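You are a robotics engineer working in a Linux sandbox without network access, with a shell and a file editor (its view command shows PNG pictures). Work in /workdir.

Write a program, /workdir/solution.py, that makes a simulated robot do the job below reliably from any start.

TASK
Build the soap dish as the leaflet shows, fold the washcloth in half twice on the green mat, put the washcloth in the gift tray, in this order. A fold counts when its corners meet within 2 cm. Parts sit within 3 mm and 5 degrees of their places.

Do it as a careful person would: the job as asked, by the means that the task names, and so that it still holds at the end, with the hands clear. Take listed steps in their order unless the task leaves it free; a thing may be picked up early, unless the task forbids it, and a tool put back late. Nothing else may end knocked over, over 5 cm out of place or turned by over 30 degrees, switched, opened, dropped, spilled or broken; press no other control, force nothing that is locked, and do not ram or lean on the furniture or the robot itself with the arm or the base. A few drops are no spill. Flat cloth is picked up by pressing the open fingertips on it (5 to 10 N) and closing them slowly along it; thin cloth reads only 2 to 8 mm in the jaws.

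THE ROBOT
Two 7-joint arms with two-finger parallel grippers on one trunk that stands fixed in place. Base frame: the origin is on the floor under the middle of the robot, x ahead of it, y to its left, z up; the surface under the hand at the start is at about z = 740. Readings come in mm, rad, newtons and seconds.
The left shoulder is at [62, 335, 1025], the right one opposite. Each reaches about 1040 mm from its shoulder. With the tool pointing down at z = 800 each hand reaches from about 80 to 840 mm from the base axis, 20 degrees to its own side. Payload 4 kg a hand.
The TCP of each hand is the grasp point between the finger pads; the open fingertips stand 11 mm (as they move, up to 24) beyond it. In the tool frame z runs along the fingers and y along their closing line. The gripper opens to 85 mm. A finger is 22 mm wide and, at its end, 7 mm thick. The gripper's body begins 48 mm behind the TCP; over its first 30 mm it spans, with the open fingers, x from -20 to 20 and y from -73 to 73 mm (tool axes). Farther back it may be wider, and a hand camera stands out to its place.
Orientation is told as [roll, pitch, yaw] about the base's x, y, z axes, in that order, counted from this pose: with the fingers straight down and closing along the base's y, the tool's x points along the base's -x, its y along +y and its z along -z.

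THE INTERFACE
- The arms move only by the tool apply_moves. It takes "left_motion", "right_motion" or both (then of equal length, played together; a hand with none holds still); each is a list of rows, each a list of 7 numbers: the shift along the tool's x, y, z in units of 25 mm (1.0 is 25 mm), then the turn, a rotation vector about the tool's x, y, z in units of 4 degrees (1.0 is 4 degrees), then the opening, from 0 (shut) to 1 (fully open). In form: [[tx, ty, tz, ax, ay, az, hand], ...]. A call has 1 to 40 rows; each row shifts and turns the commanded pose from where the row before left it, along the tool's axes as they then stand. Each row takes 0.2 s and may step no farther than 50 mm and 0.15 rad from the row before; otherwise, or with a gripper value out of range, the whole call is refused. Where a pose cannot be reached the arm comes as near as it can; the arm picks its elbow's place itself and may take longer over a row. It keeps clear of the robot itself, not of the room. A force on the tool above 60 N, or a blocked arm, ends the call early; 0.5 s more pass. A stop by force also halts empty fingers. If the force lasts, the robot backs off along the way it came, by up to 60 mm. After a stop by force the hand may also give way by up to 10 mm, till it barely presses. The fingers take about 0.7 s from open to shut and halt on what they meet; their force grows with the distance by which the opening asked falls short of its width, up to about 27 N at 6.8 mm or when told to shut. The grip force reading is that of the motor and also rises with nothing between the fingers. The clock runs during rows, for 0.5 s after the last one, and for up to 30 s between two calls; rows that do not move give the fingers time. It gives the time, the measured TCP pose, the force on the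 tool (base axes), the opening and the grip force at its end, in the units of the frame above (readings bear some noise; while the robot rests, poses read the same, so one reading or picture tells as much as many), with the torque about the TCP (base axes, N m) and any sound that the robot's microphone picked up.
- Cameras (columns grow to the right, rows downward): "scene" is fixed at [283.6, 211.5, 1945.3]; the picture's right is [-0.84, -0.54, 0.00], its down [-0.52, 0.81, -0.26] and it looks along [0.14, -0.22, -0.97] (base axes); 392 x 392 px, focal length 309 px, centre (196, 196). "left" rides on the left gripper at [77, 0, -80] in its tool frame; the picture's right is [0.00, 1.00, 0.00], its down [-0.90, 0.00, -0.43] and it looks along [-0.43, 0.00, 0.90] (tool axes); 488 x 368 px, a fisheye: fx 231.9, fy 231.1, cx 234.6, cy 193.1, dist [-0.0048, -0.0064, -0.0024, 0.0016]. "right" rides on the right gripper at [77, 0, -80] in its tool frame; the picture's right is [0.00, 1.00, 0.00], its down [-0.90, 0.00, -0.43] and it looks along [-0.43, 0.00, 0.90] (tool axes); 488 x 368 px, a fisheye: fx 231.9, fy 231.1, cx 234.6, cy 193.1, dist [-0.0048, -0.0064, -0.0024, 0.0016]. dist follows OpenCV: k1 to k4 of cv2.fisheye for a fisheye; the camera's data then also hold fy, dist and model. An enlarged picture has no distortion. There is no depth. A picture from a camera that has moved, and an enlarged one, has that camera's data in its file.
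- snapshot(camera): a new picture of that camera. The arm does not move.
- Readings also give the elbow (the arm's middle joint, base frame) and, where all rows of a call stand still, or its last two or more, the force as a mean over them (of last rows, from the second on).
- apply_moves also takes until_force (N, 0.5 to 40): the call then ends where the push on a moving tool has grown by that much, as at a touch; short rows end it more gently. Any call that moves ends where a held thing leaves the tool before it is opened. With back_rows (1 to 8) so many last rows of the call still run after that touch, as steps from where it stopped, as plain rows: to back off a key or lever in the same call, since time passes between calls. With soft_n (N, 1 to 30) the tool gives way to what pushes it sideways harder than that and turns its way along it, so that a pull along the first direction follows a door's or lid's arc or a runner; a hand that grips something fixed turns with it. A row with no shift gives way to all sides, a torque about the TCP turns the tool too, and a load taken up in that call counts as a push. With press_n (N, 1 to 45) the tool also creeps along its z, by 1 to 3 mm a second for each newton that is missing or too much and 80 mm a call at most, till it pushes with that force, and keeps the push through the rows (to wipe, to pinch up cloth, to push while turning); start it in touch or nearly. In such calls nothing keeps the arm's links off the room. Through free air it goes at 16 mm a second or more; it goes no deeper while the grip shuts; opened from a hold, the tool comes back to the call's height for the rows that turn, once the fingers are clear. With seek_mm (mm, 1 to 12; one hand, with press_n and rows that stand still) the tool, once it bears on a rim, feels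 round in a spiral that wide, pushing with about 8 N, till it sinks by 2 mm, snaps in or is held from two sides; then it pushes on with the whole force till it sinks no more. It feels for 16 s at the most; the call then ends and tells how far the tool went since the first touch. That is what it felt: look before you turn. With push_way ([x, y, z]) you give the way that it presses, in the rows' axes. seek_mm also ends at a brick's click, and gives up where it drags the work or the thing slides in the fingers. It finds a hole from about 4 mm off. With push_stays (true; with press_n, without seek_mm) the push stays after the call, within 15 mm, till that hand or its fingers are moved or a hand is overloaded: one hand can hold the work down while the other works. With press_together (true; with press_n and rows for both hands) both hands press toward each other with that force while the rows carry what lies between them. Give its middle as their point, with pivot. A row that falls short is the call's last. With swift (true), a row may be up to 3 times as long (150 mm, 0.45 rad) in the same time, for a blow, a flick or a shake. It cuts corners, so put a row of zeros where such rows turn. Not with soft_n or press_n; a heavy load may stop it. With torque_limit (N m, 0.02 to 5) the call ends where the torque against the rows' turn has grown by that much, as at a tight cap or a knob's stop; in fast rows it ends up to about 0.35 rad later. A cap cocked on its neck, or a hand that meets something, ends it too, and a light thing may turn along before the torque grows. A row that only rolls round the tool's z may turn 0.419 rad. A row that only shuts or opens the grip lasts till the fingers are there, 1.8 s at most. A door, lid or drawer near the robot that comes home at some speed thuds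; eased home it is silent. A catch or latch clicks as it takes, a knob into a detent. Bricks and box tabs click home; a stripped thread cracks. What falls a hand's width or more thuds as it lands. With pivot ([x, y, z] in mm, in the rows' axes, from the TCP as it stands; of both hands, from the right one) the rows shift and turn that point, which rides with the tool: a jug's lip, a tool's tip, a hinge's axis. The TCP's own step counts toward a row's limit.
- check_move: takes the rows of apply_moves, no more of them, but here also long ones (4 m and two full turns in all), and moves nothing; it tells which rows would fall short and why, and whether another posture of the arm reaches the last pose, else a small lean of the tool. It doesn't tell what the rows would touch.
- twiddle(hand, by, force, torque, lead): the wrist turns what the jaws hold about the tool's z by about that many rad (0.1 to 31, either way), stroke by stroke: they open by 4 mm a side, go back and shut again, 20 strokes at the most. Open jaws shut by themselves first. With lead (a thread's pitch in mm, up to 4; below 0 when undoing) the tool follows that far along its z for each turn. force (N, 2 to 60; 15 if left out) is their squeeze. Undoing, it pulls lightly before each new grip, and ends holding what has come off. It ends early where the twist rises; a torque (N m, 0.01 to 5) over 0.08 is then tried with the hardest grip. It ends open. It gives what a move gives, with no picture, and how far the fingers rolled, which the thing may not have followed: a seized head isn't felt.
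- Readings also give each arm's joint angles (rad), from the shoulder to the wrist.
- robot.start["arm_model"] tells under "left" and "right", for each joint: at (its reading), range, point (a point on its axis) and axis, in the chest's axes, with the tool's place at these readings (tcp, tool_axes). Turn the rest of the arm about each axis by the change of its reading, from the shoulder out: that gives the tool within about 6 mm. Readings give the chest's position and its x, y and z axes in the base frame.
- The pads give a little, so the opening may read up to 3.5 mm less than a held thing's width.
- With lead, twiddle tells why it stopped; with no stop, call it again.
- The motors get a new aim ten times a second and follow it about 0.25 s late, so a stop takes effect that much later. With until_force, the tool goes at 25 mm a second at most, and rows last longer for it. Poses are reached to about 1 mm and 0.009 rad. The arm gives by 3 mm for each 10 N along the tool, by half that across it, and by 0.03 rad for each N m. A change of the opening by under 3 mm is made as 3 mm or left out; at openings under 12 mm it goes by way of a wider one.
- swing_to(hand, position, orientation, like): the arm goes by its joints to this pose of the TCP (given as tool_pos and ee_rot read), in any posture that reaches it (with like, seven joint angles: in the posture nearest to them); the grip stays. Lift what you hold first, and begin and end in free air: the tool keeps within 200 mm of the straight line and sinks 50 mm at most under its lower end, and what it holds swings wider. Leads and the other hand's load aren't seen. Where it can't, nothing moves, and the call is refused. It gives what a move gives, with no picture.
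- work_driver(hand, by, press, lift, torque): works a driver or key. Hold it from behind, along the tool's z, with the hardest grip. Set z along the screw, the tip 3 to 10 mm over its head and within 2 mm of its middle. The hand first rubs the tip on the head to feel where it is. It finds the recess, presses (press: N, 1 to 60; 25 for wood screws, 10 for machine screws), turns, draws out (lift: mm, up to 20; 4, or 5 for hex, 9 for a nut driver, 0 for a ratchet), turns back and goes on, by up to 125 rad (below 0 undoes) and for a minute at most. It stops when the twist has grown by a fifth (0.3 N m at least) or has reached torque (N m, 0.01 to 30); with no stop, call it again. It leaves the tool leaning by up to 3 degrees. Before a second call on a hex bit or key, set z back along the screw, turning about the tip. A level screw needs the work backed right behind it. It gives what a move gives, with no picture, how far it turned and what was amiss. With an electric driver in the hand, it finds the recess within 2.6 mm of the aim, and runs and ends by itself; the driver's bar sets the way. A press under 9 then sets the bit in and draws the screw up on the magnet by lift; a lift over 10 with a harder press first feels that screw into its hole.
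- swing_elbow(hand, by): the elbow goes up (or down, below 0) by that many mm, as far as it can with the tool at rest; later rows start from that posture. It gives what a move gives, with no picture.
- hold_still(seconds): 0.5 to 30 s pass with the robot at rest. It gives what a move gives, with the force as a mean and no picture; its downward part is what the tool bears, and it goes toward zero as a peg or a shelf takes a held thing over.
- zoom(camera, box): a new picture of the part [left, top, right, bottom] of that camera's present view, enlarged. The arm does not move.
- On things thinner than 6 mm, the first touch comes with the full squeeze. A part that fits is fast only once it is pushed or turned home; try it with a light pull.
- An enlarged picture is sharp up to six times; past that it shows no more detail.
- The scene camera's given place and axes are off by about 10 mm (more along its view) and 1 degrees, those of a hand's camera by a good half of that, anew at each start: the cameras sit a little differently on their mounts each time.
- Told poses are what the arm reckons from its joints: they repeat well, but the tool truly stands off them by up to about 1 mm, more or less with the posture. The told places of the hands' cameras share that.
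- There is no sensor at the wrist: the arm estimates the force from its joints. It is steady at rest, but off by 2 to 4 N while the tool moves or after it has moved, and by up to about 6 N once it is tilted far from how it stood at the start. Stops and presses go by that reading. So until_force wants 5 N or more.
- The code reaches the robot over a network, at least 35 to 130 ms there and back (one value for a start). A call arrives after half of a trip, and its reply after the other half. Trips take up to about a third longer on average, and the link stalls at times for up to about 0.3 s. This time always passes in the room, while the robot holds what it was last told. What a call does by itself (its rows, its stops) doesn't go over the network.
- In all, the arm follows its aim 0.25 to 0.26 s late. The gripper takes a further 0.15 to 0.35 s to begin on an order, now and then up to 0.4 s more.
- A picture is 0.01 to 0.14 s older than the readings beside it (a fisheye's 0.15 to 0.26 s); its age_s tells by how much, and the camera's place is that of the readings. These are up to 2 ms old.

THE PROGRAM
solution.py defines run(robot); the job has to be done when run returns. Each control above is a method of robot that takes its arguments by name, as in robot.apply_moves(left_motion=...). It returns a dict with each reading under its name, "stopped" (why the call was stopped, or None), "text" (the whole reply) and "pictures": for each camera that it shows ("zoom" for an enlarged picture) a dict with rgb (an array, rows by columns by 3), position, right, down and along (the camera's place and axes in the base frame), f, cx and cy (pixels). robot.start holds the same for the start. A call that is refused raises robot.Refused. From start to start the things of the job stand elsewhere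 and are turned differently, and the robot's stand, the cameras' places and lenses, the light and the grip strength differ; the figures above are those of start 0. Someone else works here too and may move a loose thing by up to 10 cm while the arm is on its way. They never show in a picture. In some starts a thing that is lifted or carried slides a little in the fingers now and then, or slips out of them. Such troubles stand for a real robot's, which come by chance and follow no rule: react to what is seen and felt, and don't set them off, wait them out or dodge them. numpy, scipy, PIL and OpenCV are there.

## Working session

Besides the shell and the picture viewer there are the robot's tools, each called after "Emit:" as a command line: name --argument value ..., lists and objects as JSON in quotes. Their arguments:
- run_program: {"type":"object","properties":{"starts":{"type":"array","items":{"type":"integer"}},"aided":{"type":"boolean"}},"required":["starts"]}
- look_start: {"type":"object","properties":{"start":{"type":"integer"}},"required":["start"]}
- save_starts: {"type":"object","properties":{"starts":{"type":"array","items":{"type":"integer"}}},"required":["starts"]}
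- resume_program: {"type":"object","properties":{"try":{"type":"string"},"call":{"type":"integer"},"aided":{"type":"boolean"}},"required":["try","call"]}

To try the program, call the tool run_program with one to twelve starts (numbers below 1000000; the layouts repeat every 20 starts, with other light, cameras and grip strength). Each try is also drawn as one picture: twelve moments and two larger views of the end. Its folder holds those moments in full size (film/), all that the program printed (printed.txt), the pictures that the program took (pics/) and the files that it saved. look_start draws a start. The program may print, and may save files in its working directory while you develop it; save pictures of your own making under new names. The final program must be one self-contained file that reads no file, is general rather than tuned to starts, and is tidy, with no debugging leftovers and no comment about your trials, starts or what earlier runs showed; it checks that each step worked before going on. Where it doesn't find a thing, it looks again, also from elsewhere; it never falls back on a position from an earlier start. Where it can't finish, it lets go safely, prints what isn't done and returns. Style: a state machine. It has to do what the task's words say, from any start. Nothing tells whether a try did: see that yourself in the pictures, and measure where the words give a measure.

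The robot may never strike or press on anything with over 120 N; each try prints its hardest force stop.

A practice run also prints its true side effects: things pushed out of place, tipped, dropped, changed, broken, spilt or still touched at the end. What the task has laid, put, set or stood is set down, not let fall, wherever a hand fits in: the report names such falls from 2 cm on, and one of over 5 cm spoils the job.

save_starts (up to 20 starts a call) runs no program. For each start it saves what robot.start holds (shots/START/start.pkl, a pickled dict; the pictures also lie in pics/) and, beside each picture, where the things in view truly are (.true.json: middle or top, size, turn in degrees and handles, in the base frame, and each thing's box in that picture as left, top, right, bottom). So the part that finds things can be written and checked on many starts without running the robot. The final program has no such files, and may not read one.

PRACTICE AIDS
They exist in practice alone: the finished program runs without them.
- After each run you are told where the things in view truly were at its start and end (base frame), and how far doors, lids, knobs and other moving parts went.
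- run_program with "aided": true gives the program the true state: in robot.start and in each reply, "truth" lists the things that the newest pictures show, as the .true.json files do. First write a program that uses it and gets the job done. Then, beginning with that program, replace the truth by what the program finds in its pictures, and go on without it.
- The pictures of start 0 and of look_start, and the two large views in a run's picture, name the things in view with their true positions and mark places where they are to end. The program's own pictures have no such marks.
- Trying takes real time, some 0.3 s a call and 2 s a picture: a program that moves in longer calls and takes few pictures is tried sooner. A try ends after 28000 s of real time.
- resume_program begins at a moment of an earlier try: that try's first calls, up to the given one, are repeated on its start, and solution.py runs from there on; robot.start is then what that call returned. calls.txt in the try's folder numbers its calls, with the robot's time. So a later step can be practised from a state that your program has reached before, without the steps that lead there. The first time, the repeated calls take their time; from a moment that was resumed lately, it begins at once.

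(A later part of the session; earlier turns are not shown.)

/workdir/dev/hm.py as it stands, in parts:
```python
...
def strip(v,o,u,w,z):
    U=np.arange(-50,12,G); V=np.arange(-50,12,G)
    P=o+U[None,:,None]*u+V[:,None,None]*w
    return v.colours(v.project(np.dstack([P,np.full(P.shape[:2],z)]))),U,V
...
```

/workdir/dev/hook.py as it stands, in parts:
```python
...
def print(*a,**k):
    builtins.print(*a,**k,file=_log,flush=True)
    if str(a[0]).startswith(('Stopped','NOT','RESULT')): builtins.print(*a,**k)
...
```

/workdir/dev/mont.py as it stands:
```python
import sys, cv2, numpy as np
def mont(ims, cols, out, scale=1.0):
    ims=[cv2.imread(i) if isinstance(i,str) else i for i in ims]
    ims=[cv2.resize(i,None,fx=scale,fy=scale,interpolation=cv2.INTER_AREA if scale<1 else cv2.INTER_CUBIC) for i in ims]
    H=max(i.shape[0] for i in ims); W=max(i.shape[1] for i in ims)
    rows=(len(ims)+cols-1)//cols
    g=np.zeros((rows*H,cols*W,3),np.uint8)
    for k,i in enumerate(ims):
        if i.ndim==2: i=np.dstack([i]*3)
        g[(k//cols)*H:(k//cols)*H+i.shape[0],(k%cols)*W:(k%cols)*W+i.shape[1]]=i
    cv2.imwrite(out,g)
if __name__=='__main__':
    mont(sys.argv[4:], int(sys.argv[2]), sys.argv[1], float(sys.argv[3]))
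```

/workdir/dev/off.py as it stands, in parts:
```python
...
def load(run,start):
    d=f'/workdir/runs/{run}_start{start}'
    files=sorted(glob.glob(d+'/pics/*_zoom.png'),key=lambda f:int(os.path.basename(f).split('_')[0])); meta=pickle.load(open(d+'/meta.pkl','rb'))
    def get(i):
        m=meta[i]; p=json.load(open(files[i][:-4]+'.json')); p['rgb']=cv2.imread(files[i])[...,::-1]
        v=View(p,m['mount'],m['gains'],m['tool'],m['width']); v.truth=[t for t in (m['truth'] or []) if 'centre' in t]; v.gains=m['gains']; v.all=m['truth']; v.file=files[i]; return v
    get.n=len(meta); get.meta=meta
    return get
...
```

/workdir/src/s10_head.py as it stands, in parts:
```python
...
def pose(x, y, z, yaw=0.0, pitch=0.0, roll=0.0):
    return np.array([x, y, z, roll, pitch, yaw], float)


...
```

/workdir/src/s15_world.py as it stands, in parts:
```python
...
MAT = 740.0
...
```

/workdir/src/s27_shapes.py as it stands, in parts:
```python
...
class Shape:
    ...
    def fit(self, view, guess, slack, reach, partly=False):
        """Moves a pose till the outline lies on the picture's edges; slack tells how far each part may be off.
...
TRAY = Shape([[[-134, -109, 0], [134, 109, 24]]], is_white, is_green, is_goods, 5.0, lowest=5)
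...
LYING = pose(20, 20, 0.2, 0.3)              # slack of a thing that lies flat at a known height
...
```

```bash
cd /workdir; cat src/s60_cloth.py
```

```text
# ---------------------------------------------------------------- the washcloth

# A pinch presses with force and shuts the fingers from an opening; if they end less than least apart, they have missed.
# In a scoop the hand leans, so that the outer finger stays on the floor while the inner one stands on the cloth;
# leans tells how far at the beginning and at the end.
Pinch = namedtuple('Pinch', 'opening force least leans', defaults=[(0.0, 0.0)])
CORNER_PINCH = Pinch(36, 7, 2.5)
TOP_PINCH = Pinch(36, 7, 1.8)
PACK_PINCH = Pinch(80, 10, 5.5, (0.18, 0.5))
CORNER_INSET = np.array([19.0, 17.0])   # from the edge that is taken, and from the side
FREE_FALL = 42.0                        # how high the fingers let go of a flap that is to spring flat
PACK_DEPTH = 60.0                       # how far from the corner the inner finger lands
LET_GO = 14.0                           # the opening at which the fingers have let go
SQUEEZED = 2.6                          # the thickness of a layer under a pressing finger

# A fold takes one end of the cloth the given way over to the other end, and lets go of it at a height.
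# The hands splay apart to have room. In its lane, on the left side (1) or the right (-1), a hand scoops with its inner
# finger at an inset (from the end, from the side), and sets that point down with an offset (ahead, to the left) from its
# mirror image. The first fold's offsets leave the upper layer short at the end where the second fold pushes it out.
Fold = namedtuple('Fold', 'way pinch height splay lanes')
Lane = namedtuple('Lane', 'side inset offset tip', defaults=[0.0])
FOLDS = [Fold(PI, Pinch(39, 8, 1.5, (0.1, 0.1)), 15, 0.0,
              {'left': Lane(-1, (36, 17), (-5, 14)), 'right': Lane(1, (36, 17), (11, 15))}),
         Fold(-PI / 2, Pinch(52, 8, 3.0, (0.2, 0.2)), 27, 0.15,
              {'left': Lane(1, (46, 20), (5, -3), 0.2), 'right': Lane(-1, (46, 20), (5, -3), 0.68)})]
ARC = [(0.15, 0.24), (0.4, 0.37), (0.58, 0.36), (1.0, 0.0)]         # a fold's way ahead and up, as shares of its length
MIDDLES = np.array([[0, 0], [-70, -13], [-70, -88]])                # where each fold leaves the cloth's middle
CORNERS_MEET = 20.0


def tip_pose(tip, z, yaw, pitch=0.0, roll=0.0, width=0.0):
    """The pose that puts the fingertips at this point and height."""
    place = pose(*tip[:2], z, yaw, pitch, roll)
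    place[:3] -= tip_depth(width) * tool_axes(place)[:, 2]
    return place


def most_reachable(hand, options):
    """The first of these poses that the hand can reach and rise from; or the one that it comes nearest to."""
    return min(options, key=lambda place: shortfall(hand, place) + shortfall(hand, raised(place, max(MAT + 150 - place[2], 0))))


def leaning(tip, z, yaw, lean):
    """The pose with the shut fingertips at this point and height, pointing off the plumb line by lean."""
    ahead, aside = turned(lean, -yaw)
    return tip_pose(tip, z, yaw, -ahead, aside)


def reaching(hand, tip, z, yaw, lean=(0.0, 0.0)):
    """Like leaning, but it leans on as far as reach needs."""
    extras = sorted(np.arange(-12, 13) * 0.05, key=abs)
    return most_reachable(hand, [leaning(tip, z, yaw, lean + extra * unit(bearing(hand, tip))) for extra in extras])


def opened(place, width, way=None):
    """The pose that keeps the fingertips at their depth when they open; and, given a way, the hind finger in its place."""
    _, closing, along = tool_axes(place).T
    shift = (tip_depth(0) - tip_depth(width)) * along
    if way is not None:
        shift = shift + closing * math.copysign(width / 2, closing[:2] @ unit(way))
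    return place + pose(*shift)


def touching(hand, tip, z, yaw, width):
    """The pose with both open fingertips at this height, pitched as far as reach needs."""
    options = [tip_pose(tip, z, yaw, pitch, 0, width) for pitch in sorted(np.arange(-9, 10) * 0.05, key=abs)]
    return most_reachable(hand, options)


def closing(pinch):
    """The openings of a pinch, row by row."""
    return np.r_[np.linspace(pinch.opening, 0, math.ceil(pinch.opening / 5.2) + 1), 0, 0]


def nipping(hand, tip, z, yaw, pinch):
    """The path on which both fingers close in on a point of the cloth."""
    place = touching(hand, tip, z, yaw, pinch.opening)
    return [(place, width) for width in closing(pinch)]


def scooping(hand, tip, layers, yaw, inward, pinch, aside=0.0):
    """The path on which the inner finger stays on a point of the cloth while the outer one turns up the cloth's end."""
    def strain(aside):
        return shortfall(hand, leaning(tip, MAT + 20, yaw, turned([pinch.leans[1], aside], inward)))

    path, aside = [], min(aside + np.array(sorted(np.arange(-8, 9) * 0.05, key=abs)), key=strain)
    for width in closing(pinch):
        lean = np.interp(-width, [-pinch.opening, 0], pinch.leans)
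        place = reaching(hand, tip, MAT, yaw, turned([lean, aside], inward))
        height = max(abs(tool_axes(place)[2, 1]) * width, layers * SQUEEZED)
        path.append((opened(raised(place, height), width, inward + PI), width))
    return path


def hand_for(point):
    return 'left' if point[1] > -60 else 'right'


class ClothStates:
    """The states that open, fold and pack the washcloth. Each returns the next state."""

    def plan_work(self):
        """Chooses the middle of a square of the mat that is clear of the dish and the tray."""
        taken = max(placed(shape.points, place)[:, 1].max() for shape, place in self.furniture())
        self.work = np.array([max(self.edge + 27, 375) + CLOTH_SIDE / 2, max(taken + CLOTH_SIDE / 2 + 72, 5)])
        self.spot = self.work + [0, 150] if self.spot is None else self.spot
        print('    work', self.work)  #DEV
        return self.find_cloth

    def view_cloth(self, spot):
        """The cloth's outline as seen from over a spot, or None; and whether that shows all of it."""
        arms, hand = self.arms, hand_for(spot)
        place = within_reach(hand, lookout([max(spot[0] - 30, 350), spot[1]], 345, PI))
        arms.move({each: [place if each == hand else PARKED[each]] for each in HANDS}, width=FULL_WIDTH, rest=2)
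        view = arms.look(hand, [*spot, MAT], 290)
        plan = Plan(view, spot, 300, self.floor(spot) + CLOTH_THICK * 2 ** self.folds)
        patch = cloth_patch(plan, ~self.over_tray(plan.xy, 20) & (plan.xy[..., 0] > self.edge - 5))
        if patch is None:
            return None, False
        outline = Outline(plan, patch)
        hidden = view.behind_fingers(np.column_stack([outline.points, np.full(len(outline.points), MAT)]))
        return outline, plan.seen[plan.grown(patch, 3)].all() and not hidden.any()

    def see_cloth(self):
        """Gets the cloth's whole outline, looking first where it was last and then all over the mat."""
        around = [self.work + offset for offset in ([0, 250], [0, 0], [0, -300], [200, 200], [200, -200])]
        for spot in [self.spot] + around + [self.tray[:2]]:
            for _ in range(3):
                outline, whole = self.view_cloth(spot)
                if outline is None:
                    break
                spot = outline.middle
                if whole:
                    self.cloth, self.spot = outline, spot
                    return outline
        raise Trouble('the washcloth was not found')

    def find_cloth(self):
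        """Looks at the cloth and goes on with what it needs. Only folds that were made here and lie neatly count."""
        self.arms.relax()
        self.done -= {'folds', 'tray'}
        cloth = self.see_cloth()
        corners, stray = cloth.quad()  #DEV
        sides = length(corners - np.roll(corners, 1, axis=0)) if corners is not None else np.zeros(4)  #DEV
        print('    cloth', self.folds, cloth.folds(self.slack()), cloth.middle.round(), 'area %.3f' % (cloth.area / CLOTH_SIDE ** 2), sides.round(), round(stray, 1))  #DEV
        self.report()  #DEV
        shown = cloth.folds(self.slack())
        neat = shown in range(self.folds + 1)
        self.folds = shown if neat else 0
        if self.folds == 2:
            return self.check_corners
        if self.room(cloth.points).min() < 3 or cloth.area < 0.32 * CLOTH_SIDE ** 2:
            return self.shake_out
        return self.fold if neat else self.open_out

    def slack(self):
        """By how much the limits on neatness have been widened, since the cloth has needed many tries."""
        return max(self.visits['find_cloth'] - 12, 0) / 7

    def room(self, points):
        """How far points lie from the dish and from the tray."""
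        return np.minimum(*(outside(points, place, place[5], shape.half) for shape, place in self.furniture()))

    def furniture(self):
        return [Part(FRAME, self.frame), Part(TRAY, self.tray)]

    def floor(self, point):
        return TRAY_FLOOR if self.over_tray(point) else MAT

    def slide(self, turn, pivot, goal):
        """Turns the cloth about a pivot and brings that to a goal, by pressing the open fingers on its middle."""
        arms, start = self.arms, self.cloth.middle
        end = goal + turned(start - pivot, turn)
        hand = hand_for(start)
        yaw = wrist_yaw(hand, start, turn / 2) - turn / 2
        first = touching(hand, start, MAT, yaw, 68)
        arms.travel(hand, raised(first, 70), width=68, rest=1)
        arms.go(hand, first, step=5, until_force=6)
        last = touching(hand, end, MAT, yaw + turn, 68)
        arms.go(hand, raised(last, arms.place(hand)[2] - first[2]), step=15, press_n=5)
        arms.go(hand, raised(last, 90))
        self.spot, self.open_end = end, turned(self.open_end, turn)
        return self.find_cloth

    def pinch(self, paths, pinch):
        """Pinches up the cloth with each hand on its path, unless it has been moved. Tells whether all of them hold it."""
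        arms, places = self.arms, {hand: path[0][0] for hand, path in paths.items()}
        arms.move({hand: [raised(places[hand], 110), raised(places[hand], 55)] if hand in places else [PARKED[hand]] * 2
                   for hand in HANDS}, width=pinch.opening, rest=2)
        if any(length(arms.place(hand) - raised(place, 55)) > 8 for hand, place in places.items()):
            return False
        if not all(self.cloth.agrees(arms.look(hand, raised(place, -20), 110), place) for hand, place in places.items()):
            return False
        arms.move({hand: [raised(place, 12)] for hand, place in places.items()}, step=15, until_force=12)
        for hand, place in places.items():
            arms.go(hand, raised(place, -12), step=5, until_force=6)
        print('    touch', [((arms.place(hand) - places[hand])[2].round(1), arms.reading[hand + '_contact_force'][2]) for hand in places])  #DEV
        above = {hand: arms.place(hand)[2] - place[2] for hand, place in places.items()}
        if any(pinch.leans) and max(above.values()) > 7:
            return False
        arms.play({hand: [(raised(place, above[hand]), width) for place, width in path[1:]] for hand, path in paths.items()},
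                  press_n=pinch.force)
        print('    pinch', [((arms.place(hand) - paths[hand][-1][0])[2].round(1), arms.reading[hand + '_contact_force'][2], arms.width(hand)) for hand in places])  #DEV
        arms.move({hand: [raised(arms.place(hand), 25)] for hand in places}, step=8)
        print('    lifted', [arms.width(hand) for hand in places])  #DEV
        return self.holds_cloth(places, pinch)

    def holds_cloth(self, hands, pinch):
        return all(self.arms.width(hand) > pinch.least for hand in hands)

    def release(self, hands, opening=60, way=None):
        """Opens the fingers and draws them up and back. Given a way, they give room that way to what springs out."""
        arms = self.arms
        shift = pose(0, 0, 0) if way is None else pose(*opening / 2 * unit(way), 0)
        shares = np.r_[np.linspace(0.2, 1, 7), 1, 1]
        arms.play({hand: [(arms.place(hand) + share * shift, max(share * opening, arms.asked[hand])) for share in shares]
                   for hand in hands})
        back = {hand: pose(*-40 * unit(bearing(hand, arms.place(hand))), 110) for hand in hands}
        arms.move({hand: [raised(arms.place(hand), 30), arms.place(hand) + back[hand]] for hand in hands}, step=30)
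        return self.find_cloth

    def unclasp(self, hands, way, opening, room):
        """Opens each hand so that the flap in it falls the given way, and draws it up."""
        arms, paths = self.arms, {}
        widths = np.r_[LET_GO, LET_GO, np.linspace(LET_GO, opening, 11), opening, opening]
        for hand in hands:
            place = arms.place(hand) - pose(*LET_GO / 2 * unit(way), 0)
            dip = -tool_axes(place)[:2, 2] @ unit(way)
            paths[hand] = [(raised(opened(place, width, way), max(dip * width - room, 0)), width) for width in widths]
        arms.play(paths)
        self.film('open', hands)  #DEV
        arms.move({hand: [raised(arms.place(hand), 100)] for hand in hands}, step=25)
        return self.find_cloth

    def shake_out(self):
        """Lifts the cloth by the top layer at one corner, so that it falls open, and trails it onto the mat."""
        arms, cloth, hand = self.arms, self.cloth, hand_for(self.cloth.middle)
        self.folds = self.openings = 0
        options = [(cloth.middle, 0.0, -1.0)]
        options += [(corner.point + 40 * unit(corner.inward), corner.inward, corner.grade) for corner in cloth.corners]

        def merit(option):
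            tip, inward, grade = option
            rim = abs(outside(tip, self.tray, self.tray[5], TRAY.half))
            room = min(rim, outside(tip, self.frame, self.frame[5], FRAME.half), tip[0] - self.edge, 30)
            reach = shortfall(hand, touching(hand, tip, MAT, PI, 0))
            tries = sum(length(tip - old) < 20 for old in self.tried_tips)
            return grade + (room - reach) / 10 - 2 * unit(inward) @ self.open_end - tries

        tip, inward, _ = max(options, key=merit)
        self.tried_tips.append(tip)
        yaw = wrist_yaw(hand, tip, inward + PI / 2)
        if self.pinch({hand: nipping(hand, tip, self.floor(tip) + 3 * CLOTH_THICK, yaw, TOP_PINCH)}, TOP_PINCH):
            goal, top = self.work - [0, 110], MAT + math.sqrt(2) * CLOTH_SIDE + 30
            back = goal + [0, 330 if hand == 'left' else 120]
            route = [(tip, top), (back, top), (back, top - 80), (goal, MAT + FREE_FALL)]
            arms.go(hand, *[reaching(hand, point, z, yaw) for point, z in route], step=25)
            self.spot, self.open_end, self.tried_tips = self.work, np.zeros(2), []
        return self.release([hand])

    def open_out(self):
        """Takes the cloth by the corners of its near or far edge, lets it hang and lays it out."""
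        edges = [edge for edge in self.cloth.edges() if edge[0] > 0.1]
        if not edges or self.openings >= 4:
            return self.shake_out

        def merit(edge):
            facing = unit(heading(edge[2].point - edge[1].point) - PI / 2)
            return edge[0] * (3 + abs(facing[0]) + facing @ self.open_end)

        grade, first, second = max(edges, key=merit)
        facing, middle = heading(second.point - first.point) - PI / 2, (first.point + second.point) / 2
        way = 0.0 if math.cos(facing) > -0.3 else PI
        turn = wrap(way - facing)
        depth = ((middle - self.cloth.points) @ unit(facing)).max()
        goal = self.work + unit(way) * min(depth, CLOTH_SIDE) / 2
        paths, lanes = {}, {}
        for side, corner in ((-1, first), (1, second)):
            hand = 'left' if side * math.cos(way) > 0 else 'right'
            outward = corner.inward + side * 0.75 * PI
            tip = corner.point - turned(CORNER_INSET * [1, side], outward)
            yaw = wrist_yaw(hand, tip, outward + PI / 2 + wrap(way - outward) / 2) - wrap(way - outward) / 2
            paths[hand] = nipping(hand, tip, MAT + CLOTH_THICK, yaw, CORNER_PINCH)
            lanes[hand] = side * (CLOTH_SIDE / 2 - CORNER_INSET[1] - 4), yaw + wrap(way - outward)
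        print('    edge %.2f' % grade, round(way), round(turn, 2), (goal - middle).round())  #DEV
        if abs(turn) > 0.8 or length(goal - middle) > 130 or any(shortfall(hand, paths[hand][0][0]) for hand in HANDS):
            self.openings += 0.5
            return self.slide(turn, middle, goal)
        self.openings += 1
        if self.pinch(paths, CORNER_PINCH):
            self.lay_out(lanes, way)
        return self.release(HANDS, 70, way)

    def lay_out(self, lanes, way):
        """Lifts the cloth till it hangs free, and trails it this way over the work square.
        lanes gives each hand's place to the left of the middle, and its yaw.
        """
        arms, ahead, across = self.arms, unit(way), unit(way + PI / 2)
        hang = CLOTH_SIDE - CORNER_INSET[0] - CORNER_PINCH.opening / 2 + 10
        start = np.mean([arms.place(hand)[:2] for hand in HANDS], axis=0)
        goal = self.work + ahead * (hang - CLOTH_SIDE / 2 - 25)
        back = goal - ahead * (hang + 80)
        route = [(start + 0.3 * (back - start), 0.45 * hang, 0.9), (start + 0.7 * (back - start), hang + 25, 1),
                 (back, hang + 25, 1), (back + ahead * 90, hang - 20, 1), (goal - ahead * 30, FREE_FALL, 1), (goal, FREE_FALL, 1)]
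        routes = {hand: [reaching(hand, point + across * aside * spread, MAT + z, yaw) for point, z, spread in route]
                  for hand, (aside, yaw) in lanes.items()}
        arms.move({hand: poses[:3] for hand, poses in routes.items()}, step=25)
        print('    hanging', [arms.width(hand) for hand in lanes])  #DEV
        arms.move({hand: poses[3:] for hand, poses in routes.items()}, step=20)
        print('    laid', [arms.width(hand) for hand in lanes])  #DEV
        self.spot, self.open_end = self.work, np.zeros(2)

    def fold(self):
        """Takes one end of the cloth, carries it over in an arc and sets it down on the other end."""
        arms, fold, (corners, _) = self.arms, FOLDS[self.folds], self.cloth.quad()
        first = np.argmin(turned(corners, -fold.way) @ [1, 1])
        back_right, front_right, front_left, back_left = np.roll(corners, -first, axis=0)
        way = heading(front_right + front_left - back_right - back_left)
        home, turn = self.work + MIDDLES[self.folds], wrap(fold.way - way)
        print('    lies', (corners.mean(0) - home).round(), round(turn, 2))  #DEV
        if length(corners.mean(0) - home) > 35 or abs(turn) > 0.25:
            return self.slide(turn, corners.mean(0), home)
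        paths, arcs = {}, {}
        for hand, (side, inset, offset, tip) in fold.lanes.items():
            start, end = (back_left, front_left) if side > 0 else (back_right, front_right)
            start = start + turned(np.multiply(inset, [1, -side]), way)
            span = end + turned(np.multiply(inset, [-1, -side]) + offset, way) - start
            yaw = wrist_yaw(hand, start, way - side * PI / 2, 2 * PI if fold.splay else PI)
            paths[hand] = scooping(hand, start, 2 ** self.folds, yaw, way, fold.pinch, -side * fold.splay)
            lean = tool_axes(paths[hand][-1][0])[:2, 2]
            arcs[hand] = [reaching(hand, start + ahead * span, MAT + fold.height + up * length(span), yaw,
                                   lean - ahead * tip * unit(way)) for ahead, up in ARC]
        if not self.pinch(paths, fold.pinch):
            self.release(paths)
            return self.survey
        self.film('pinched', paths)  #DEV
        arms.move(arcs, step=20, rest=1)
        self.film('down', paths)  #DEV
        self.folds, self.openings, self.open_end = self.folds + 1, 0, unit(way - PI / 4)
        self.spot = self.work + MIDDLES[self.folds]
        return self.unclasp(HANDS, way, 72, fold.height - 6 * self.folds)

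    def check_corners(self):
        """Measures how far the four corners lie apart. The inner layers make the outline, the top layer's end
        shows from the side, and the bottom layer is as much longer as the top one is shorter.
        """
        arms, (corners, _) = self.arms, self.cloth.quad()
        corner, hem_end, _, fold_end = np.roll(corners, -np.argmax(corners @ self.open_end), axis=0)
        out, along = unit(heading(corner - fold_end)), unit(heading(corner - hem_end))
        spot = corner + 80 * out - 20 * along
        hand, point = hand_for(spot), np.r_[corner, self.floor(corner) + HEM_HEIGHT]
        place = within_reach(hand, lookout([max(spot[0], 370), spot[1]], 270, PI))
        arms.move({each: [place if each == hand else PARKED[each]] for each in HANDS}, rest=2)
        print('    corner')  #DEV
        top = hem_depth(arms.look(hand, point - [*20 * (out + along), 0], 70), point, out, along)
        gap = max(top, 2 * length(corner - fold_end) - OUTER_SPAN - top)
        print('    gap %.1f top %.1f' % (gap, top))  #DEV
        if gap > CORNERS_MEET - 2 + self.slack():
            return self.shake_out
        if gap < CORNERS_MEET:
            self.done.add('folds')
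        return self.check_tray

    def check_tray(self):
        """Finds the tray anew and sees whether the folded cloth lies within it."""
        self.tray = self.locate(TRAY, self.tray)
        print('    in tray', outside(self.cloth.points, self.tray, self.tray[5], TRAY.half).max().round())  #DEV
        if self.over_tray(self.cloth.points, -3).all():
            self.done.add('tray')
            return self.inspect_dish
        return self.shake_out if self.over_tray(self.cloth.points, 20).any() else self.pack

    def tray_pose(self, way, yaw, ahead, height):
        """The right tool's pose with its tips this far ahead of the cloth's place in the tray and this high over its floor.
        That place leaves room for the fingers at the end of the way.
        """
        middle = placed(np.r_[-np.sign(unit(way - self.tray[5])) * [28, 15], 0], self.tray)[:2]
        return reaching('right', middle + ahead * unit(way), TRAY_FLOOR + height, yaw, -PACK_PINCH.leans[1] * unit(way))

    def pack(self):
        """Scoops up the cloth by the corner where its layers end, and trails it along a diagonal into the tray."""
        arms, (corners, _) = self.arms, self.cloth.quad()
        corner = corners[np.argmax(corners @ self.open_end)]
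        way, half = heading(corner - corners.mean(0)), length(corner - corners.mean(0))
        out, lead, hang = unit(way), half - PACK_DEPTH, 2 * half - PACK_DEPTH
        inner = corner - PACK_DEPTH * out
        if self.room(corner + 25 * out) < 20 or abs(wrap(way + 0.75 * PI)) > 0.6:
            return self.slide(wrap(-0.75 * PI - way), corners.mean(0), self.work + MIDDLES[2] + [15, 25])
        turn = min(wrap(self.tray[5] + np.arange(1, 8, 2) * PI / 4 - way), key=lambda turn: abs(turn) + shortfall(
            'right', pose(*self.tray[:2] + (lead + PACK_PINCH.leans[1] * HAND_LENGTH) * unit(way + turn), MAT + 120)) / 30)
        yaw = wrist_yaw('right', inner, way + PI / 2 + turn / 2) - turn / 2
        print('    turn', round(turn, 2))  #DEV
        if not self.pinch({'right': scooping('right', inner, 4, yaw, way + PI, PACK_PINCH)}, PACK_PINCH):
            self.release(['right'])
            return self.survey
        self.film('pinched', ['right'])  #DEV
        start, way, yaw = arms.place('right'), way + turn, yaw + turn
        lift = [start + pose(*-out * back * hang, up) for back, up in ((0.3, 0.55 * hang), (0.6, hang + 20), (0.6, hang + 50))]
        arms.go('right', *lift, self.tray_pose(way, yaw, lead - hang, hang + 80), step=20, rest=2)
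        self.film('hang', ['right'])  #DEV
        if not self.holds_cloth(['right'], TOP_PINCH):
            return self.release(['right'])
        sighted = TRAY.find(arms.look('right', self.tray, 300), self.tray[5])
        print('    tray now', [(place - self.tray)[:2].round() for place in sighted])  #DEV
        self.tray = sighted[0] if sighted else self.tray
        route = [(lead - hang, hang + 80), (lead - hang + 5, hang + 5), (lead - hang + 55, hang - 30), (lead - 15, 45), (lead, 27)]
        route = [self.tray_pose(way, yaw, *point) for point in route]
        arms.go('right', *route, step=15)
        self.film('down', ['right'])  #DEV
        self.spot, self.open_end = self.tray[:2], unit(way)
        return self.unclasp(['right'], way, 84, 22)
```

```bash
cd /workdir; cp -r src src_bak_1610; grep -v '\[view' runs/051_start118/log.txt | head -230 | cut -c1-150
```

```text
get_ready 1.1
calibrate 17.3
mount [ 0.54 -5.22 -9.5 ] [-0.19  0.08  0.08] 653 0.16
mount [-0.83 -2.23  3.4 ] [ 0.2   0.05 -0.15] 629 0.17
survey 31.6
    edge 321.03929111300374
inspect_dish 35.5
    frame [-0.9 -0.9 -0.3] grade 1.00
find_parts 38.1
    tray [ 0.6 -0.6] grade 0.99 7
pick_part 40.4
    close 0.00 [ 538.17 -461.45  744.91    0.     -0.05    0.04] 9.0 (0, 12, 22, 7, 0, 0, 0)
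grab_lump 42.9
    patch [ 539. -384.] 0.02 67 20
    patch [ 540. -420.] 3.14 67 15
    patch [ 591. -480.] 3.14 62 13
find_parts 44.6
    tray [-0.6  0.2] grade 1.00 7
pick_part 46.6
    close 1.00 [ 536.56 -267.02  752.25    0.      0.      0.01] 9.0 (0, 12, 22, 7, 0, 0, 0)
    take -0.6 12.0
set_slat 55.7
    held [ 0.1 -0.5 -0. ] 0.97
    frame [-0.1  0.3 -0. ] grade 0.94
    correction [ -1.03   1.57 -26.17  -0.    -0.    -0.01]
    short by [-0.2  0.5  0.2]
inspect_dish 63.3
    frame [ 0.1  0.1 -0.2] grade 1.00
    seated? -65 [ 0.3 -0.2 -0. ] -0.005 0.79
find_parts 65.1
    tray [ 0.2 -0. ] grade 0.99 6
pick_part 67.4
    close 1.00 [ 536.99 -304.98  752.15    0.     -0.      0.01] 9.0 (0, 12, 22, 7, 0, 0, 0)
    take 0.1 12.0
set_slat 76.2
    held [ 0.3 -0.  -0. ] 0.98
    frame [-0.1  0.2 -0. ] grade 0.96
    correction [ -0.64   0.48 -26.53  -0.    -0.    -0.01]
    short by [0.7 0.6 0.3]
inspect_dish 83.6
    frame [ 0.4  0.4 -0. ] grade 1.00
    seated? -39 [ 0.6  0.4 -0.1] -0.012 0.94
find_parts 85.3
    tray [0.4 0. ] grade 0.99 5
pick_part 87.6
    close 1.00 [ 538.2  -380.9   752.93    0.     -0.02    0.01] 9.0 (0, 12, 22, 7, 0, 0, 0)
    take 0.2 12.0
set_slat 96.3
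    held [ 0.6 -1.1 -0. ] 0.96
    frame [-0.1  0.1 -0.1] grade 0.94
    correction [ -0.72   1.2  -26.43  -0.    -0.    -0.  ]
    short by [0.5 0.2 0.2]
inspect_dish 104.0
    frame [-0.3  0.2 -0. ] grade 1.00
    seated? -13 [ 0.5 -0.  -0. ] -0.003 0.89
find_parts 105.5
    tray [-0.4 -0.1] grade 0.99 4
pick_part 107.8
    close 1.00 [ 538.51 -418.78  752.68    0.     -0.01    0.01] 9.0 (0, 12, 22, 7, 0, 0, 0)
    take 0.4 12.0
set_slat 116.4
    held [ 0.2 -0.3  0. ] 0.82
    frame [ 0.   0.1 -0.1] grade 0.94
    correction [ -0.36   1.11 -26.54   0.     0.01   0.  ]
    short by [0.1 0.3 0.5]
inspect_dish 123.8
    frame [-0.1  1.7 -0.1] grade 1.00
    seated? 13 [ 0.  -0.2 -0. ] 0.006 0.75
find_parts 125.3
    tray [ 0.3 -0.2] grade 0.97 3
pick_part 127.6
    close 1.00 [ 537.69 -343.03  752.62    0.     -0.01    0.01] 9.0 (0, 12, 22, 7, 0, 0, 0)
    take -0.2 12.0
set_slat 136.2
    held [-0.2 -0.3 -0. ] 0.86
    frame [ 0.1 -0.  -0. ] grade 0.95
    correction [  0.21  -0.59 -26.28   0.     0.     0.  ]
    short by [-0.  -0.5  0.7]
inspect_dish 143.7
    frame [ 0.2 -0.1  0.1] grade 1.00
    seated? 39 [-0.1 -0.7 -0. ] 0.009 0.61
find_parts 145.5
    tray [-0.   0.3] grade 0.98 2
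pick_part 147.8
    close 0.28 [ 602.26 -476.13  747.37    0.     -0.06   -0.04] 6.0 (1.6, 67.0, 75.0, 7.0, 0.0, 0.0, 0.0)
grab_lump 152.2
    patch [ 588. -480.] 3.14 54 14
    lump [ 588.38 -480.23  760.      0.      0.      3.14] 14 (1.6, 67.0, 85.0, 7.0, 0.0, 0.0, 0.0) 748.0
    take 9.6 85.2
inspect_dish 164.8
    frame [ 0.5 -0.2  0. ] grade 1.00
find_parts 168.5
    tray [ 0.2 -0.3] grade 0.99 2
pick_part 170.8
    close 0.94 [ 594.8  -479.01  753.25    0.     -0.02    0.01] 9.0 (0, 12, 17, 7, 0, 0, 0)
    take 8.7 17.2
grab_lump 178.5
    patch [ 590. -481.] 3.14 56 14
    lump [ 589.65 -480.5   760.      0.      0.      3.14] 14 (0, 14, 30, 7, 0, 0, 0) 766.0
    take -0.3 0.0
inspect_dish 188.4
    frame [-0.2  0.3 -0. ] grade 1.00
find_parts 191.0
    tray [0.5 0.2] grade 0.96 2
pick_part 193.3
    close 0.96 [ 594.83 -478.95  753.31    0.     -0.02    0.01] 9.0 (0, 12, 17, 7, 14, 0, 0)
    take 8.4 17.2
grab_lump 201.3
    patch [ 590. -480.] 0.0 55 13
    lump [ 589.58 -480.08  760.      0.      0.      0.  ] 13 (0, 14, 30, 7, 16, 0, 0) 766.0
    take 0.2 0.0
inspect_dish 211.3
    frame [-0.6  0.   0. ] grade 1.00
find_parts 214.1
    tray [-1.   0.3] grade 0.96 2
pick_part 216.4
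    close 0.94 [ 594.71 -478.78  753.26    0.     -0.02    0.01] 9.0 (0, 12, 22, 7, 0, 0, 0)
    take 8.5 22.3
grab_lump 224.4
    patch [ 589. -480.] 3.14 54 13
    lump [ 589.18 -479.72  760.      0.      0.      3.14] 13 (0, 14, 30, 7, -16, 0, 0) 766.0
    take -0.2 0.0
inspect_dish 234.1
    frame [ 0.2 -0.2  0. ] grade 1.00
find_parts 236.9
    tray [-0.1 -0.3] grade 0.98 2
pick_part 239.2
    close 0.26 [ 602.02 -473.42  744.56    0.     -0.05   -0.03] 6.0 (1.6, 67.0, 75.0, 7.0, 0.0, 0.0, 0.0)
grab_lump 243.6
    patch [ 589. -480.] 3.14 53 13
    lump [ 588.66 -480.3   760.      0.      0.      3.14] 13 (1.6, 67.0, 85.0, 7.0, 0.0, 0.0, 0.0) 748.0
    take 9.7 85.2
inspect_dish 256.0
    frame [ 0.4  0.  -0. ] grade 1.00
find_parts 259.8
    tray [0.7 0.2] grade 0.97 2
pick_part 262.0
    close 0.92 [ 594.9  -478.78  753.11    0.     -0.03    0.01] 9.0 (0, 12, 17, 7, -14, 0, 0)
    take 8.5 16.8
grab_lump 269.4
    patch [ 594. -480.] 0.0 65 13
    lump [ 594.18 -479.97  760.      0.      0.      0.  ] 13 (0, 14, 30, 7, 0, 0, 0) 766.0
    take 0.3 0.0
inspect_dish 279.6
    frame [-0.1 -0.  -0. ] grade 1.00
find_parts 282.2
    tray [-0.3 -0.4] grade 0.97 2
pick_part 284.5
    close 0.95 [ 594.54 -479.11  752.52    0.     -0.01    0.01] 9.0 (0, 12, 17, 7, 0, 0, 0)
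    take 8.3 16.8
grab_lump 291.8
    patch [ 588. -480.] 0.0 52 13
    lump [ 588.24 -480.06  760.      0.      0.      0.  ] 13 (0, 14, 30, 7, 16, 0, 0) 766.0
    take -0.4 0.0
inspect_dish 302.2
    frame [-0.3  0.1 -0. ] grade 1.00
find_parts 305.7
    tray [ 0. -0.] grade 0.98 2
pick_part 308.0
    close 0.97 [ 594.68 -478.95  753.33    0.     -0.02    0.01] 9.0 (0, 12, 17, 7, 14, 0, 0)
    take 8.4 16.3
grab_lump 315.3
    patch [ 588. -479.] 3.14 53 13
    lump [ 588.   -479.29  760.      0.      0.      3.14] 13 (0, 14, 30, 7, -16, 0, 0) 766.0
    take 0.3 0.0
inspect_dish 325.2
    frame [ 0.2 -0.1 -0. ] grade 1.00
find_parts 328.0
    tray [-0.1  0.2] grade 0.97 2
pick_part 330.3
    close 0.95 [ 594.82 -479.17  753.2     0.     -0.02    0.01] 9.0 (0, 12, 22, 7, 0, 0, 0)
    take 8.4 22.1
grab_lump 338.6
    patch [ 590. -480.] 0.0 56 13
    lump [ 589.59 -480.18  760.      0.      0.      0.  ] 13 (1.6, 67.0, 85.0, 7.0, 0.0, 0.0, 0.0) 748.0
    take 9.6 85.2
inspect_dish 348.3
    frame [-0.   0.1  0. ] grade 1.00
find_parts 352.0
    tray [0.  0.2] grade 0.97 2
pick_part 354.3
    close 0.08 [ 597.58 -468.63  739.08    0.     -0.05   -0.08] 6.0 (1.6, 67.0, 75.0, 7.0, 0.0, 0.0, 0.0)
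grab_lump 358.7
    patch [ 594. -480.] 0.02 64 13
    lump [ 594.37 -479.61  760.      0.      0.      0.02] 13 (0, 14, 30, 7, 0, 0, 0) 766.0
    take 0.3 0.0
inspect_dish 371.1
    frame [-0.1 -0.4  0.1] grade 1.00
find_parts 373.6
    tray [-0.  -0.2] grade 0.98 2
pick_part 375.9
    close 0.91 [ 594.7  -479.17  752.84    0.     -0.03    0.01] 9.0 (0, 12, 17, 7, -14, 0, 0)
    take 8.3 17.2
grab_lump 383.9
    patch [ 587. -480.] 0.02 54 14
    lump [ 587.29 -479.61  760.      0.      0.      0.02] 14 (0, 14, 30, 7, 16, 0, 0) 766.0
    take 0.3 0.0
inspect_dish 393.5
    frame [ 0.2  0.3 -0.1] grade 1.00
find_parts 396.1
    tray [-0.   0.3] grade 0.99 2
pick_part 398.4
    close 0.97 [ 594.91 -479.04  753.24    0.     -0.02    0.01] 9.0 (0, 12, 17, 7, 0, 0, 0)
    take 8.5 17.2
grab_lump 406.4
    patch [ 590. -480.] 0.02 56 13
    lump [ 590.25 -479.56  760.      0.      0.      0.02] 13 (0, 14, 30, 7, -16, 0, 0) 766.0
    take 0.1 0.0
inspect_dish 416.4
    frame [-0.1  0.   0. ] grade 1.00
find_parts 419.0
    tray [ 0.2 -0.6] grade 0.99 2
pick_part 421.3
    close 0.97 [ 595.09 -478.83  753.37    0.     -0.03    0.01] 9.0 (0, 12, 17, 7, 14, 0, 0)
    take 8.5 17.2
grab_lump 428.6
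    patch [ 590. -480.] 3.14 55 13
    lump [ 590.03 -479.71  760.      0.      0.      3.14] 13 (1.6, 67.0, 85.0, 7.0, 0.0, 0.0, 0.0) 748.0
    take 0.5 66.8
put_aside 439.9
    aside [ 544.09 -322.26  774.11    0.      0.      3.15]
inspect_dish 450.2
    frame [-0.4  0.2 -0. ] grade 1.00
find_parts 452.6
    tray [-0.2  0.2] grade 0.99 2
pick_part 454.9
    close 1.00 [ 541.48 -324.24  752.47    0.      0.01    1.58] 9.0 (0, 12, 22, 7, 0, 0, 0)
    take 0.2 12.0
set_slat 466.1
    held [-0.1 -0.3 -0. ] 0.87
```

```bash
cd /workdir; cat dev/tr.py dev/off.py; cat dev/fs.py
```

```text
from off import *
def tray_views(runs):
  for run in runs:
    for d in sorted(glob.glob(f'/workdir/runs/{run}_start*')):
        st=int(d.split('start')[-1]); g=load(run,st); pk=False
        for l in open(d+'/log.txt'):
            if '[view' in l: last=int(l.split()[1][:-1])
            if l.startswith('    hang '): pk=True
            if pk and l.startswith('    cloth '):
                pk=False; v=g(last); t=[t for t in v.all if t['name']=='washcloth'][0]; c=np.array(t['centre'])
                tr=[t for t in v.truth if t['name']=='gift tray'][0]
                yield st,v,c,pose(*tr['centre'][:2],MAT,math.radians(tr['yaw'])),np.array(t['own_corners'])
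import glob,pickle,json,sys,os
sys.path.insert(0,'/workdir/dev')
from mont import mont
exec(''.join(open(f).read() for f in sorted(glob.glob('/workdir/src/s*.py'))))
np.set_printoptions(precision=2,suppress=True,linewidth=200)
def overlay(view,items,k=2):
    im=cv2.resize(view.rgb[...,::-1].clip(0,255).astype(np.uint8),None,fx=k,fy=k,interpolation=cv2.INTER_CUBIC)
    for shape,place in items:
        p,_=shape.outline(view,place)
        for u in view.project(placed(p,place)): cv2.circle(im,(int((u[0]*k+(k-1)/2)*8),int((u[1]*k+(k-1)/2)*8)),8,(0,255,255),-1,cv2.LINE_AA,3)
    return im
def load(run,start):
    d=f'/workdir/runs/{run}_start{start}'
    files=sorted(glob.glob(d+'/pics/*_zoom.png'),key=lambda f:int(os.path.basename(f).split('_')[0])); meta=pickle.load(open(d+'/meta.pkl','rb'))
    def get(i):
        m=meta[i]; p=json.load(open(files[i][:-4]+'.json')); p['rgb']=cv2.imread(files[i])[...,::-1]
        v=View(p,m['mount'],m['gains'],m['tool'],m['width']); v.truth=[t for t in (m['truth'] or []) if 'centre' in t]; v.gains=m['gains']; v.all=m['truth']; v.file=files[i]; return v
    get.n=len(meta); get.meta=meta
    return get
def dbg(v,shape,f,k=2,reach=1.2,im=None):
    if im is None: im=cv2.resize(v.rgb[...,::-1].clip(0,255).astype(np.uint8),None,fx=k,fy=k,interpolation=cv2.INTER_CUBIC)
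    r=shape.edges(v,f,reach)
    if r is None: return im
    p,o,e,w,found=r
    for u,ee,ok in zip(v.project(placed(p,f)),e,found):
        cv2.circle(im,(int(u[0]*k),int(u[1]*k)),2,(0,255,255) if ok else (255,0,0),-1)
        if ok: cv2.circle(im,(int(ee[0]*k),int(ee[1]*k)),1,(0,0,255),-1)
    return im
def true_frame(v):
    fr=[t for t in v.truth if 'frame' in t['name']][0]; return pose(*fr['centre'][:2],MAT,math.radians(fr['yaw']))
def cloth_views(run,start):
    """(folds attempted, shown, view, outline, true corners) for each find_cloth"""
    g=load(run,start); last=None; out=[]
    for l in open(f'/workdir/runs/{run}_start{start}/log.txt'):
        if '[view' in l: last=int(l.split()[1][:-1])
        if l.startswith('    cloth '):
            w=l.split(); k=int(w[1]); mid=np.array([float(x) for x in l[l.index('[')+1:l.index(']')].split()])
            out.append((k,w[2],last,mid))
    def get(i):
        k,sh,n,mid=out[i]; v=g(n); tr=[t for t in v.all if t['name']=='gift tray']
        intray=bool(tr) and length(mid-(tr[0].get('centre') or tr[0]['top'])[:2])<100
        plan=Plan(v,mid,220,(745 if intray else 740)+4.5*2**k); bare=np.ones(plan.xy.shape[:2],bool)
        if tr: t=tr[0]; bare=outside(plan.xy,np.array(t.get('centre') or t['top']),math.radians(t['yaw']),TRAY.half)>20
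        bare&=plan.xy[...,0]>[t for m in g.meta for t in m['truth'] or [] if t['name']=='green mat'][0]['top'][0]-368
        return v,Outline(plan,cloth_patch(plan,bare)),np.array([t for t in v.all if t['name']=='washcloth'][0]['own_corners'])
    get.list=out
    return get
"""fs.py RUN : per start fold statistics from truth; +x toward robot, +y right"""
import sys,glob,pickle,re,numpy as np
M=np.array([-1,-1,1]); f=lambda v:','.join(str(int(round(x))) for x in v)
for run in sys.argv[1:]:
 for d in sorted(glob.glob(f'/workdir/runs/{run}_start*'),key=lambda d:int(d.split('start')[-1])):
    meta=pickle.load(open(d+'/meta.pkl','rb')); var=''; out=d.split('start')[-1]+':'; pk=-1; w=''
    for l in open(d+'/log.txt'):
        if '[view' in l: last=int(l.split()[1][:-1])
        if 'variant' in l: var=l.split()[1]
        if l.startswith('pack '): var='P'
        if l.startswith('fold '): var=''
        if l.startswith('    gap'): out+=' g'+l.split()[1]+'/'+l.split()[3]
        if l.startswith('shake_out'): out+=' SH'
        if l.startswith('open_out'): out+=' o'
        if l.startswith('    down') or l.startswith('    hang '): w=l.split('[')[1].strip(']\n').replace(', ','/')
        if l.startswith('    cloth '):
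            k=int(l.split()[1]); sh=l.split()[2]; C=np.array([t for t in meta[last]['truth'] if t['name']=='washcloth'][0]['own_corners'])*M
            if k==0:
                if sh=='0': idx=[np.argmax(C[:,:2]@x) for x in ([1,1],[-1,1],[-1,-1],[1,-1])]; C0=C[idx]
                continue
            C=C[idx]; sp=np.linalg.norm(C[:,None,:2]-C[None,:,:2],axis=-1).max()
            if k==1: out+=f'\n   o{idx[0]}{idx[1]} F1 R {f((C[1]-C[0])[:2])} L {f((C[2]-C[3])[:2])} sl {f((C-C0)[[0,3],0])}'; B=C
            else: out+=(f' | ' if var=='' else '\n        P ')+f'w{w} a {f((C[1]-C[0])[:2])} 41 {f(C[3]-C[0])} b {f((C[2]-C[3])[:2])} T{np.linalg.norm((C[1]+C[2]-C[0]-C[3])[:2]):.0f}'+(f' sl {f((C[0]-B[0])[:2])}' if var!='P' else '')+f' S{sp:.0f}'
            if sh=='None': out+=' X'+l[l.rindex('['):].strip().replace('. ',' ').replace('.]',']')
    print(out.replace(':\n  ',':'))
```

```bash
cd /workdir; grep -n -B12 -A3 'close 0.94' runs/051_start118/log.txt | head -50 | cut -c1-120; cat > /tmp/a.py <<'E'
import sys; sys.path.insert(0,'/workdir/dev')
from off import *
g=load('051',118)
idx=[]
last=None
for l in open('/workdir/runs/051_start118/log.txt'):
    if '[view' in l: last=int(l.split()[1][:-1])
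    if l.startswith('    close 0.94') or l.startswith('    lump') or l.startswith('    close 0.00') or l.startswith('    tray'): idx.append((last,l.strip()[:40]))
print(idx[:16])
for i,_ in idx[:14]:
    v=g(i); print(i,[(t['name'][:9],np.round(t['centre']).tolist(),t['yaw'],t['tilt']) for t in v.truth if 'tray' in t['name'] or ('slat' in t['name'] and t['centre'][1]<-440)])
E
python3 /tmp/a.py
```

```text
127-      [view 40]
128-    patch [ 588. -480.] 3.14 54 14
129-    lump [ 588.38 -480.23  760.      0.      0.      3.14] 14 (1.6, 67.0, 85.0, 7.0, 0.0, 0.0, 0.0) 748.0
130-    take 9.6 85.2
131-inspect_dish 164.8
132-      [view 41]
133-    frame [ 0.5 -0.2  0. ] grade 1.00
134-find_parts 168.5
135-      [view 42]
136-    tray [ 0.2 -0.3] grade 0.99 2
137-pick_part 170.8
138-      [view 43]
139:    close 0.94 [ 594.8  -479.01  753.25    0.     -0.02    0.01] 9.0 (0, 12, 17, 7, 0, 0, 0)
140-    take 8.7 17.2
141-grab_lump 178.5
142-      [view 44]
--
157-      [view 48]
158-    patch [ 590. -480.] 0.0 55 13
159-    lump [ 589.58 -480.08  760.      0.      0.      0.  ] 13 (0, 14, 30, 7, 16, 0, 0) 766.0
160-    take 0.2 0.0
161-inspect_dish 211.3
162-      [view 49]
163-    frame [-0.6  0.   0. ] grade 1.00
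164-find_parts 214.1
165-      [view 50]
166-    tray [-1.   0.3] grade 0.96 2
167-pick_part 216.4
168-      [view 51]
169:    close 0.94 [ 594.71 -478.78  753.26    0.     -0.02    0.01] 9.0 (0, 12, 22, 7, 0, 0, 0)
170-    take 8.5 22.3
171-grab_lump 224.4
172-      [view 52]
[(10, 'tray [ 0.6 -0.6] grade 0.99 7'), (11, 'close 0.00 [ 538.17 -461.45  744.91    0'), (13, 'tray [-0.6  0.2] grade 1.00 7'), (18, 'tray [ 0.2 -0. ] grade 0.99 6'), (23, 'tray [0.4 0. ] grade 0.99 5'), (28, 'tray [-0.4 -0.1] grade 0.99 4'), (33, 'tray [ 0.3 -0.2] grade 0.97 3'), (38, 'tray [-0.   0.3] grade 0.98 2'), (40, 'lump [ 588.38 -480.23  760.      0.     '), (42, 'tray [ 0.2 -0.3] grade 0.99 2'), (43, 'close 0.94 [ 594.8  -479.01  753.25    0'), (44, 'lump [ 589.65 -480.5   760.      0.     '), (46, 'tray [0.5 0.2] grade 0.96 2'), (48, 'lump [ 589.58 -480.08  760.      0.     '), (50, 'tray [-1.   0.3] grade 0.96 2'), (51, 'close 0.94 [ 594.71 -478.78  753.26    0')]
10 [('wooden sl', [540.0, -457.0, 754.0], -179.0, 0), ('gift tray', [585.0, -361.0, 752.0], -89.0, 0)]
11 [('wooden sl', [595.0, -479.0, 754.0], -179.0, 0), ('gift tray', [585.0, -361.0, 752.0], -89.0, 0)]
13 [('wooden sl', [595.0, -479.0, 754.0], -179.0, 0), ('gift tray', [585.0, -361.0, 752.0], -89.0, 0)]
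18 [('wooden sl', [595.0, -479.0, 754.0], -179.0, 0), ('gift tray', [585.0, -361.0, 752.0], -89.0, 0)]
23 [('wooden sl', [595.0, -479.0, 754.0], -179.0, 0), ('gift tray', [585.0, -361.0, 752.0], -89.0, 0)]
28 [('wooden sl', [595.0, -479.0, 754.0], -179.0, 0), ('gift tray', [585.0, -361.0, 752.0], -89.0, 0)]
33 [('wooden sl', [595.0, -479.0, 754.0], -179.0, 0), ('gift tray', [585.0, -361.0, 752.0], -89.0, 0)]
38 [('wooden sl', [595.0, -479.0, 754.0], -179.0, 0), ('gift tray', [585.0, -361.0, 752.0], -89.0, 0)]
40 [('wooden sl', [595.0, -479.0, 754.0], -179.0, 0), ('gift tray', [585.0, -361.0, 752.0], -89.0, 0)]
42 [('wooden sl', [595.0, -479.0, 754.0], -179.0, 0), ('gift tray', [585.0, -361.0, 752.0], -89.0, 0)]
43 [('wooden sl', [595.0, -479.0, 754.0], -179.0, 0), ('gift tray', [585.0, -361.0, 752.0], -89.0, 0)]
44 [('wooden sl', [595.0, -479.0, 754.0], -179.0, 0), ('gift tray', [585.0, -361.0, 752.0], -89.0, 0)]
46 [('wooden sl', [595.0, -479.0, 754.0], -179.0, 0), ('gift tray', [585.0, -361.0, 752.0], -89.0, 0)]
48 [('wooden sl', [595.0, -479.0, 754.0], -179.0, 0), ('gift tray', [585.0, -361.0, 752.0], -89.0, 0)]
```

```bash
cd /workdir; cat > /tmp/a.py <<'E'
import sys; sys.path.insert(0,'/workdir/dev')
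from off import *
g=load('051',118)
ims=[]
for i in (39,42,43,44):
    v=g(i); ims.append(cv2.resize(v.rgb[...,::-1].clip(0,255).astype(np.uint8),(480,480)))
v=g(42); tr=[t for t in v.truth if 'tray' in t['name']][0]; print(tr)
T=pose(*tr['centre'][:2],MAT,math.radians(tr['yaw']))
print(TRAY.fit(v,T,LYING,8.0))
cv2.imwrite('/workdir/v/a.png',np.hstack(ims))
E
python3 /tmp/a.py
```

```text
{'name': 'gift tray', 'centre': [585.0, -361.0, 752.0], 'size': [270.0, 220.0, 24.0], 'yaw': -89.0, 'tilt': 0, 'foot_top_z': [740.0, 764.0]}
(array([ 585.43, -361.46,  740.48,    0.  ,    0.  ,   -1.56]), np.float64(0.9736842105263158))
```

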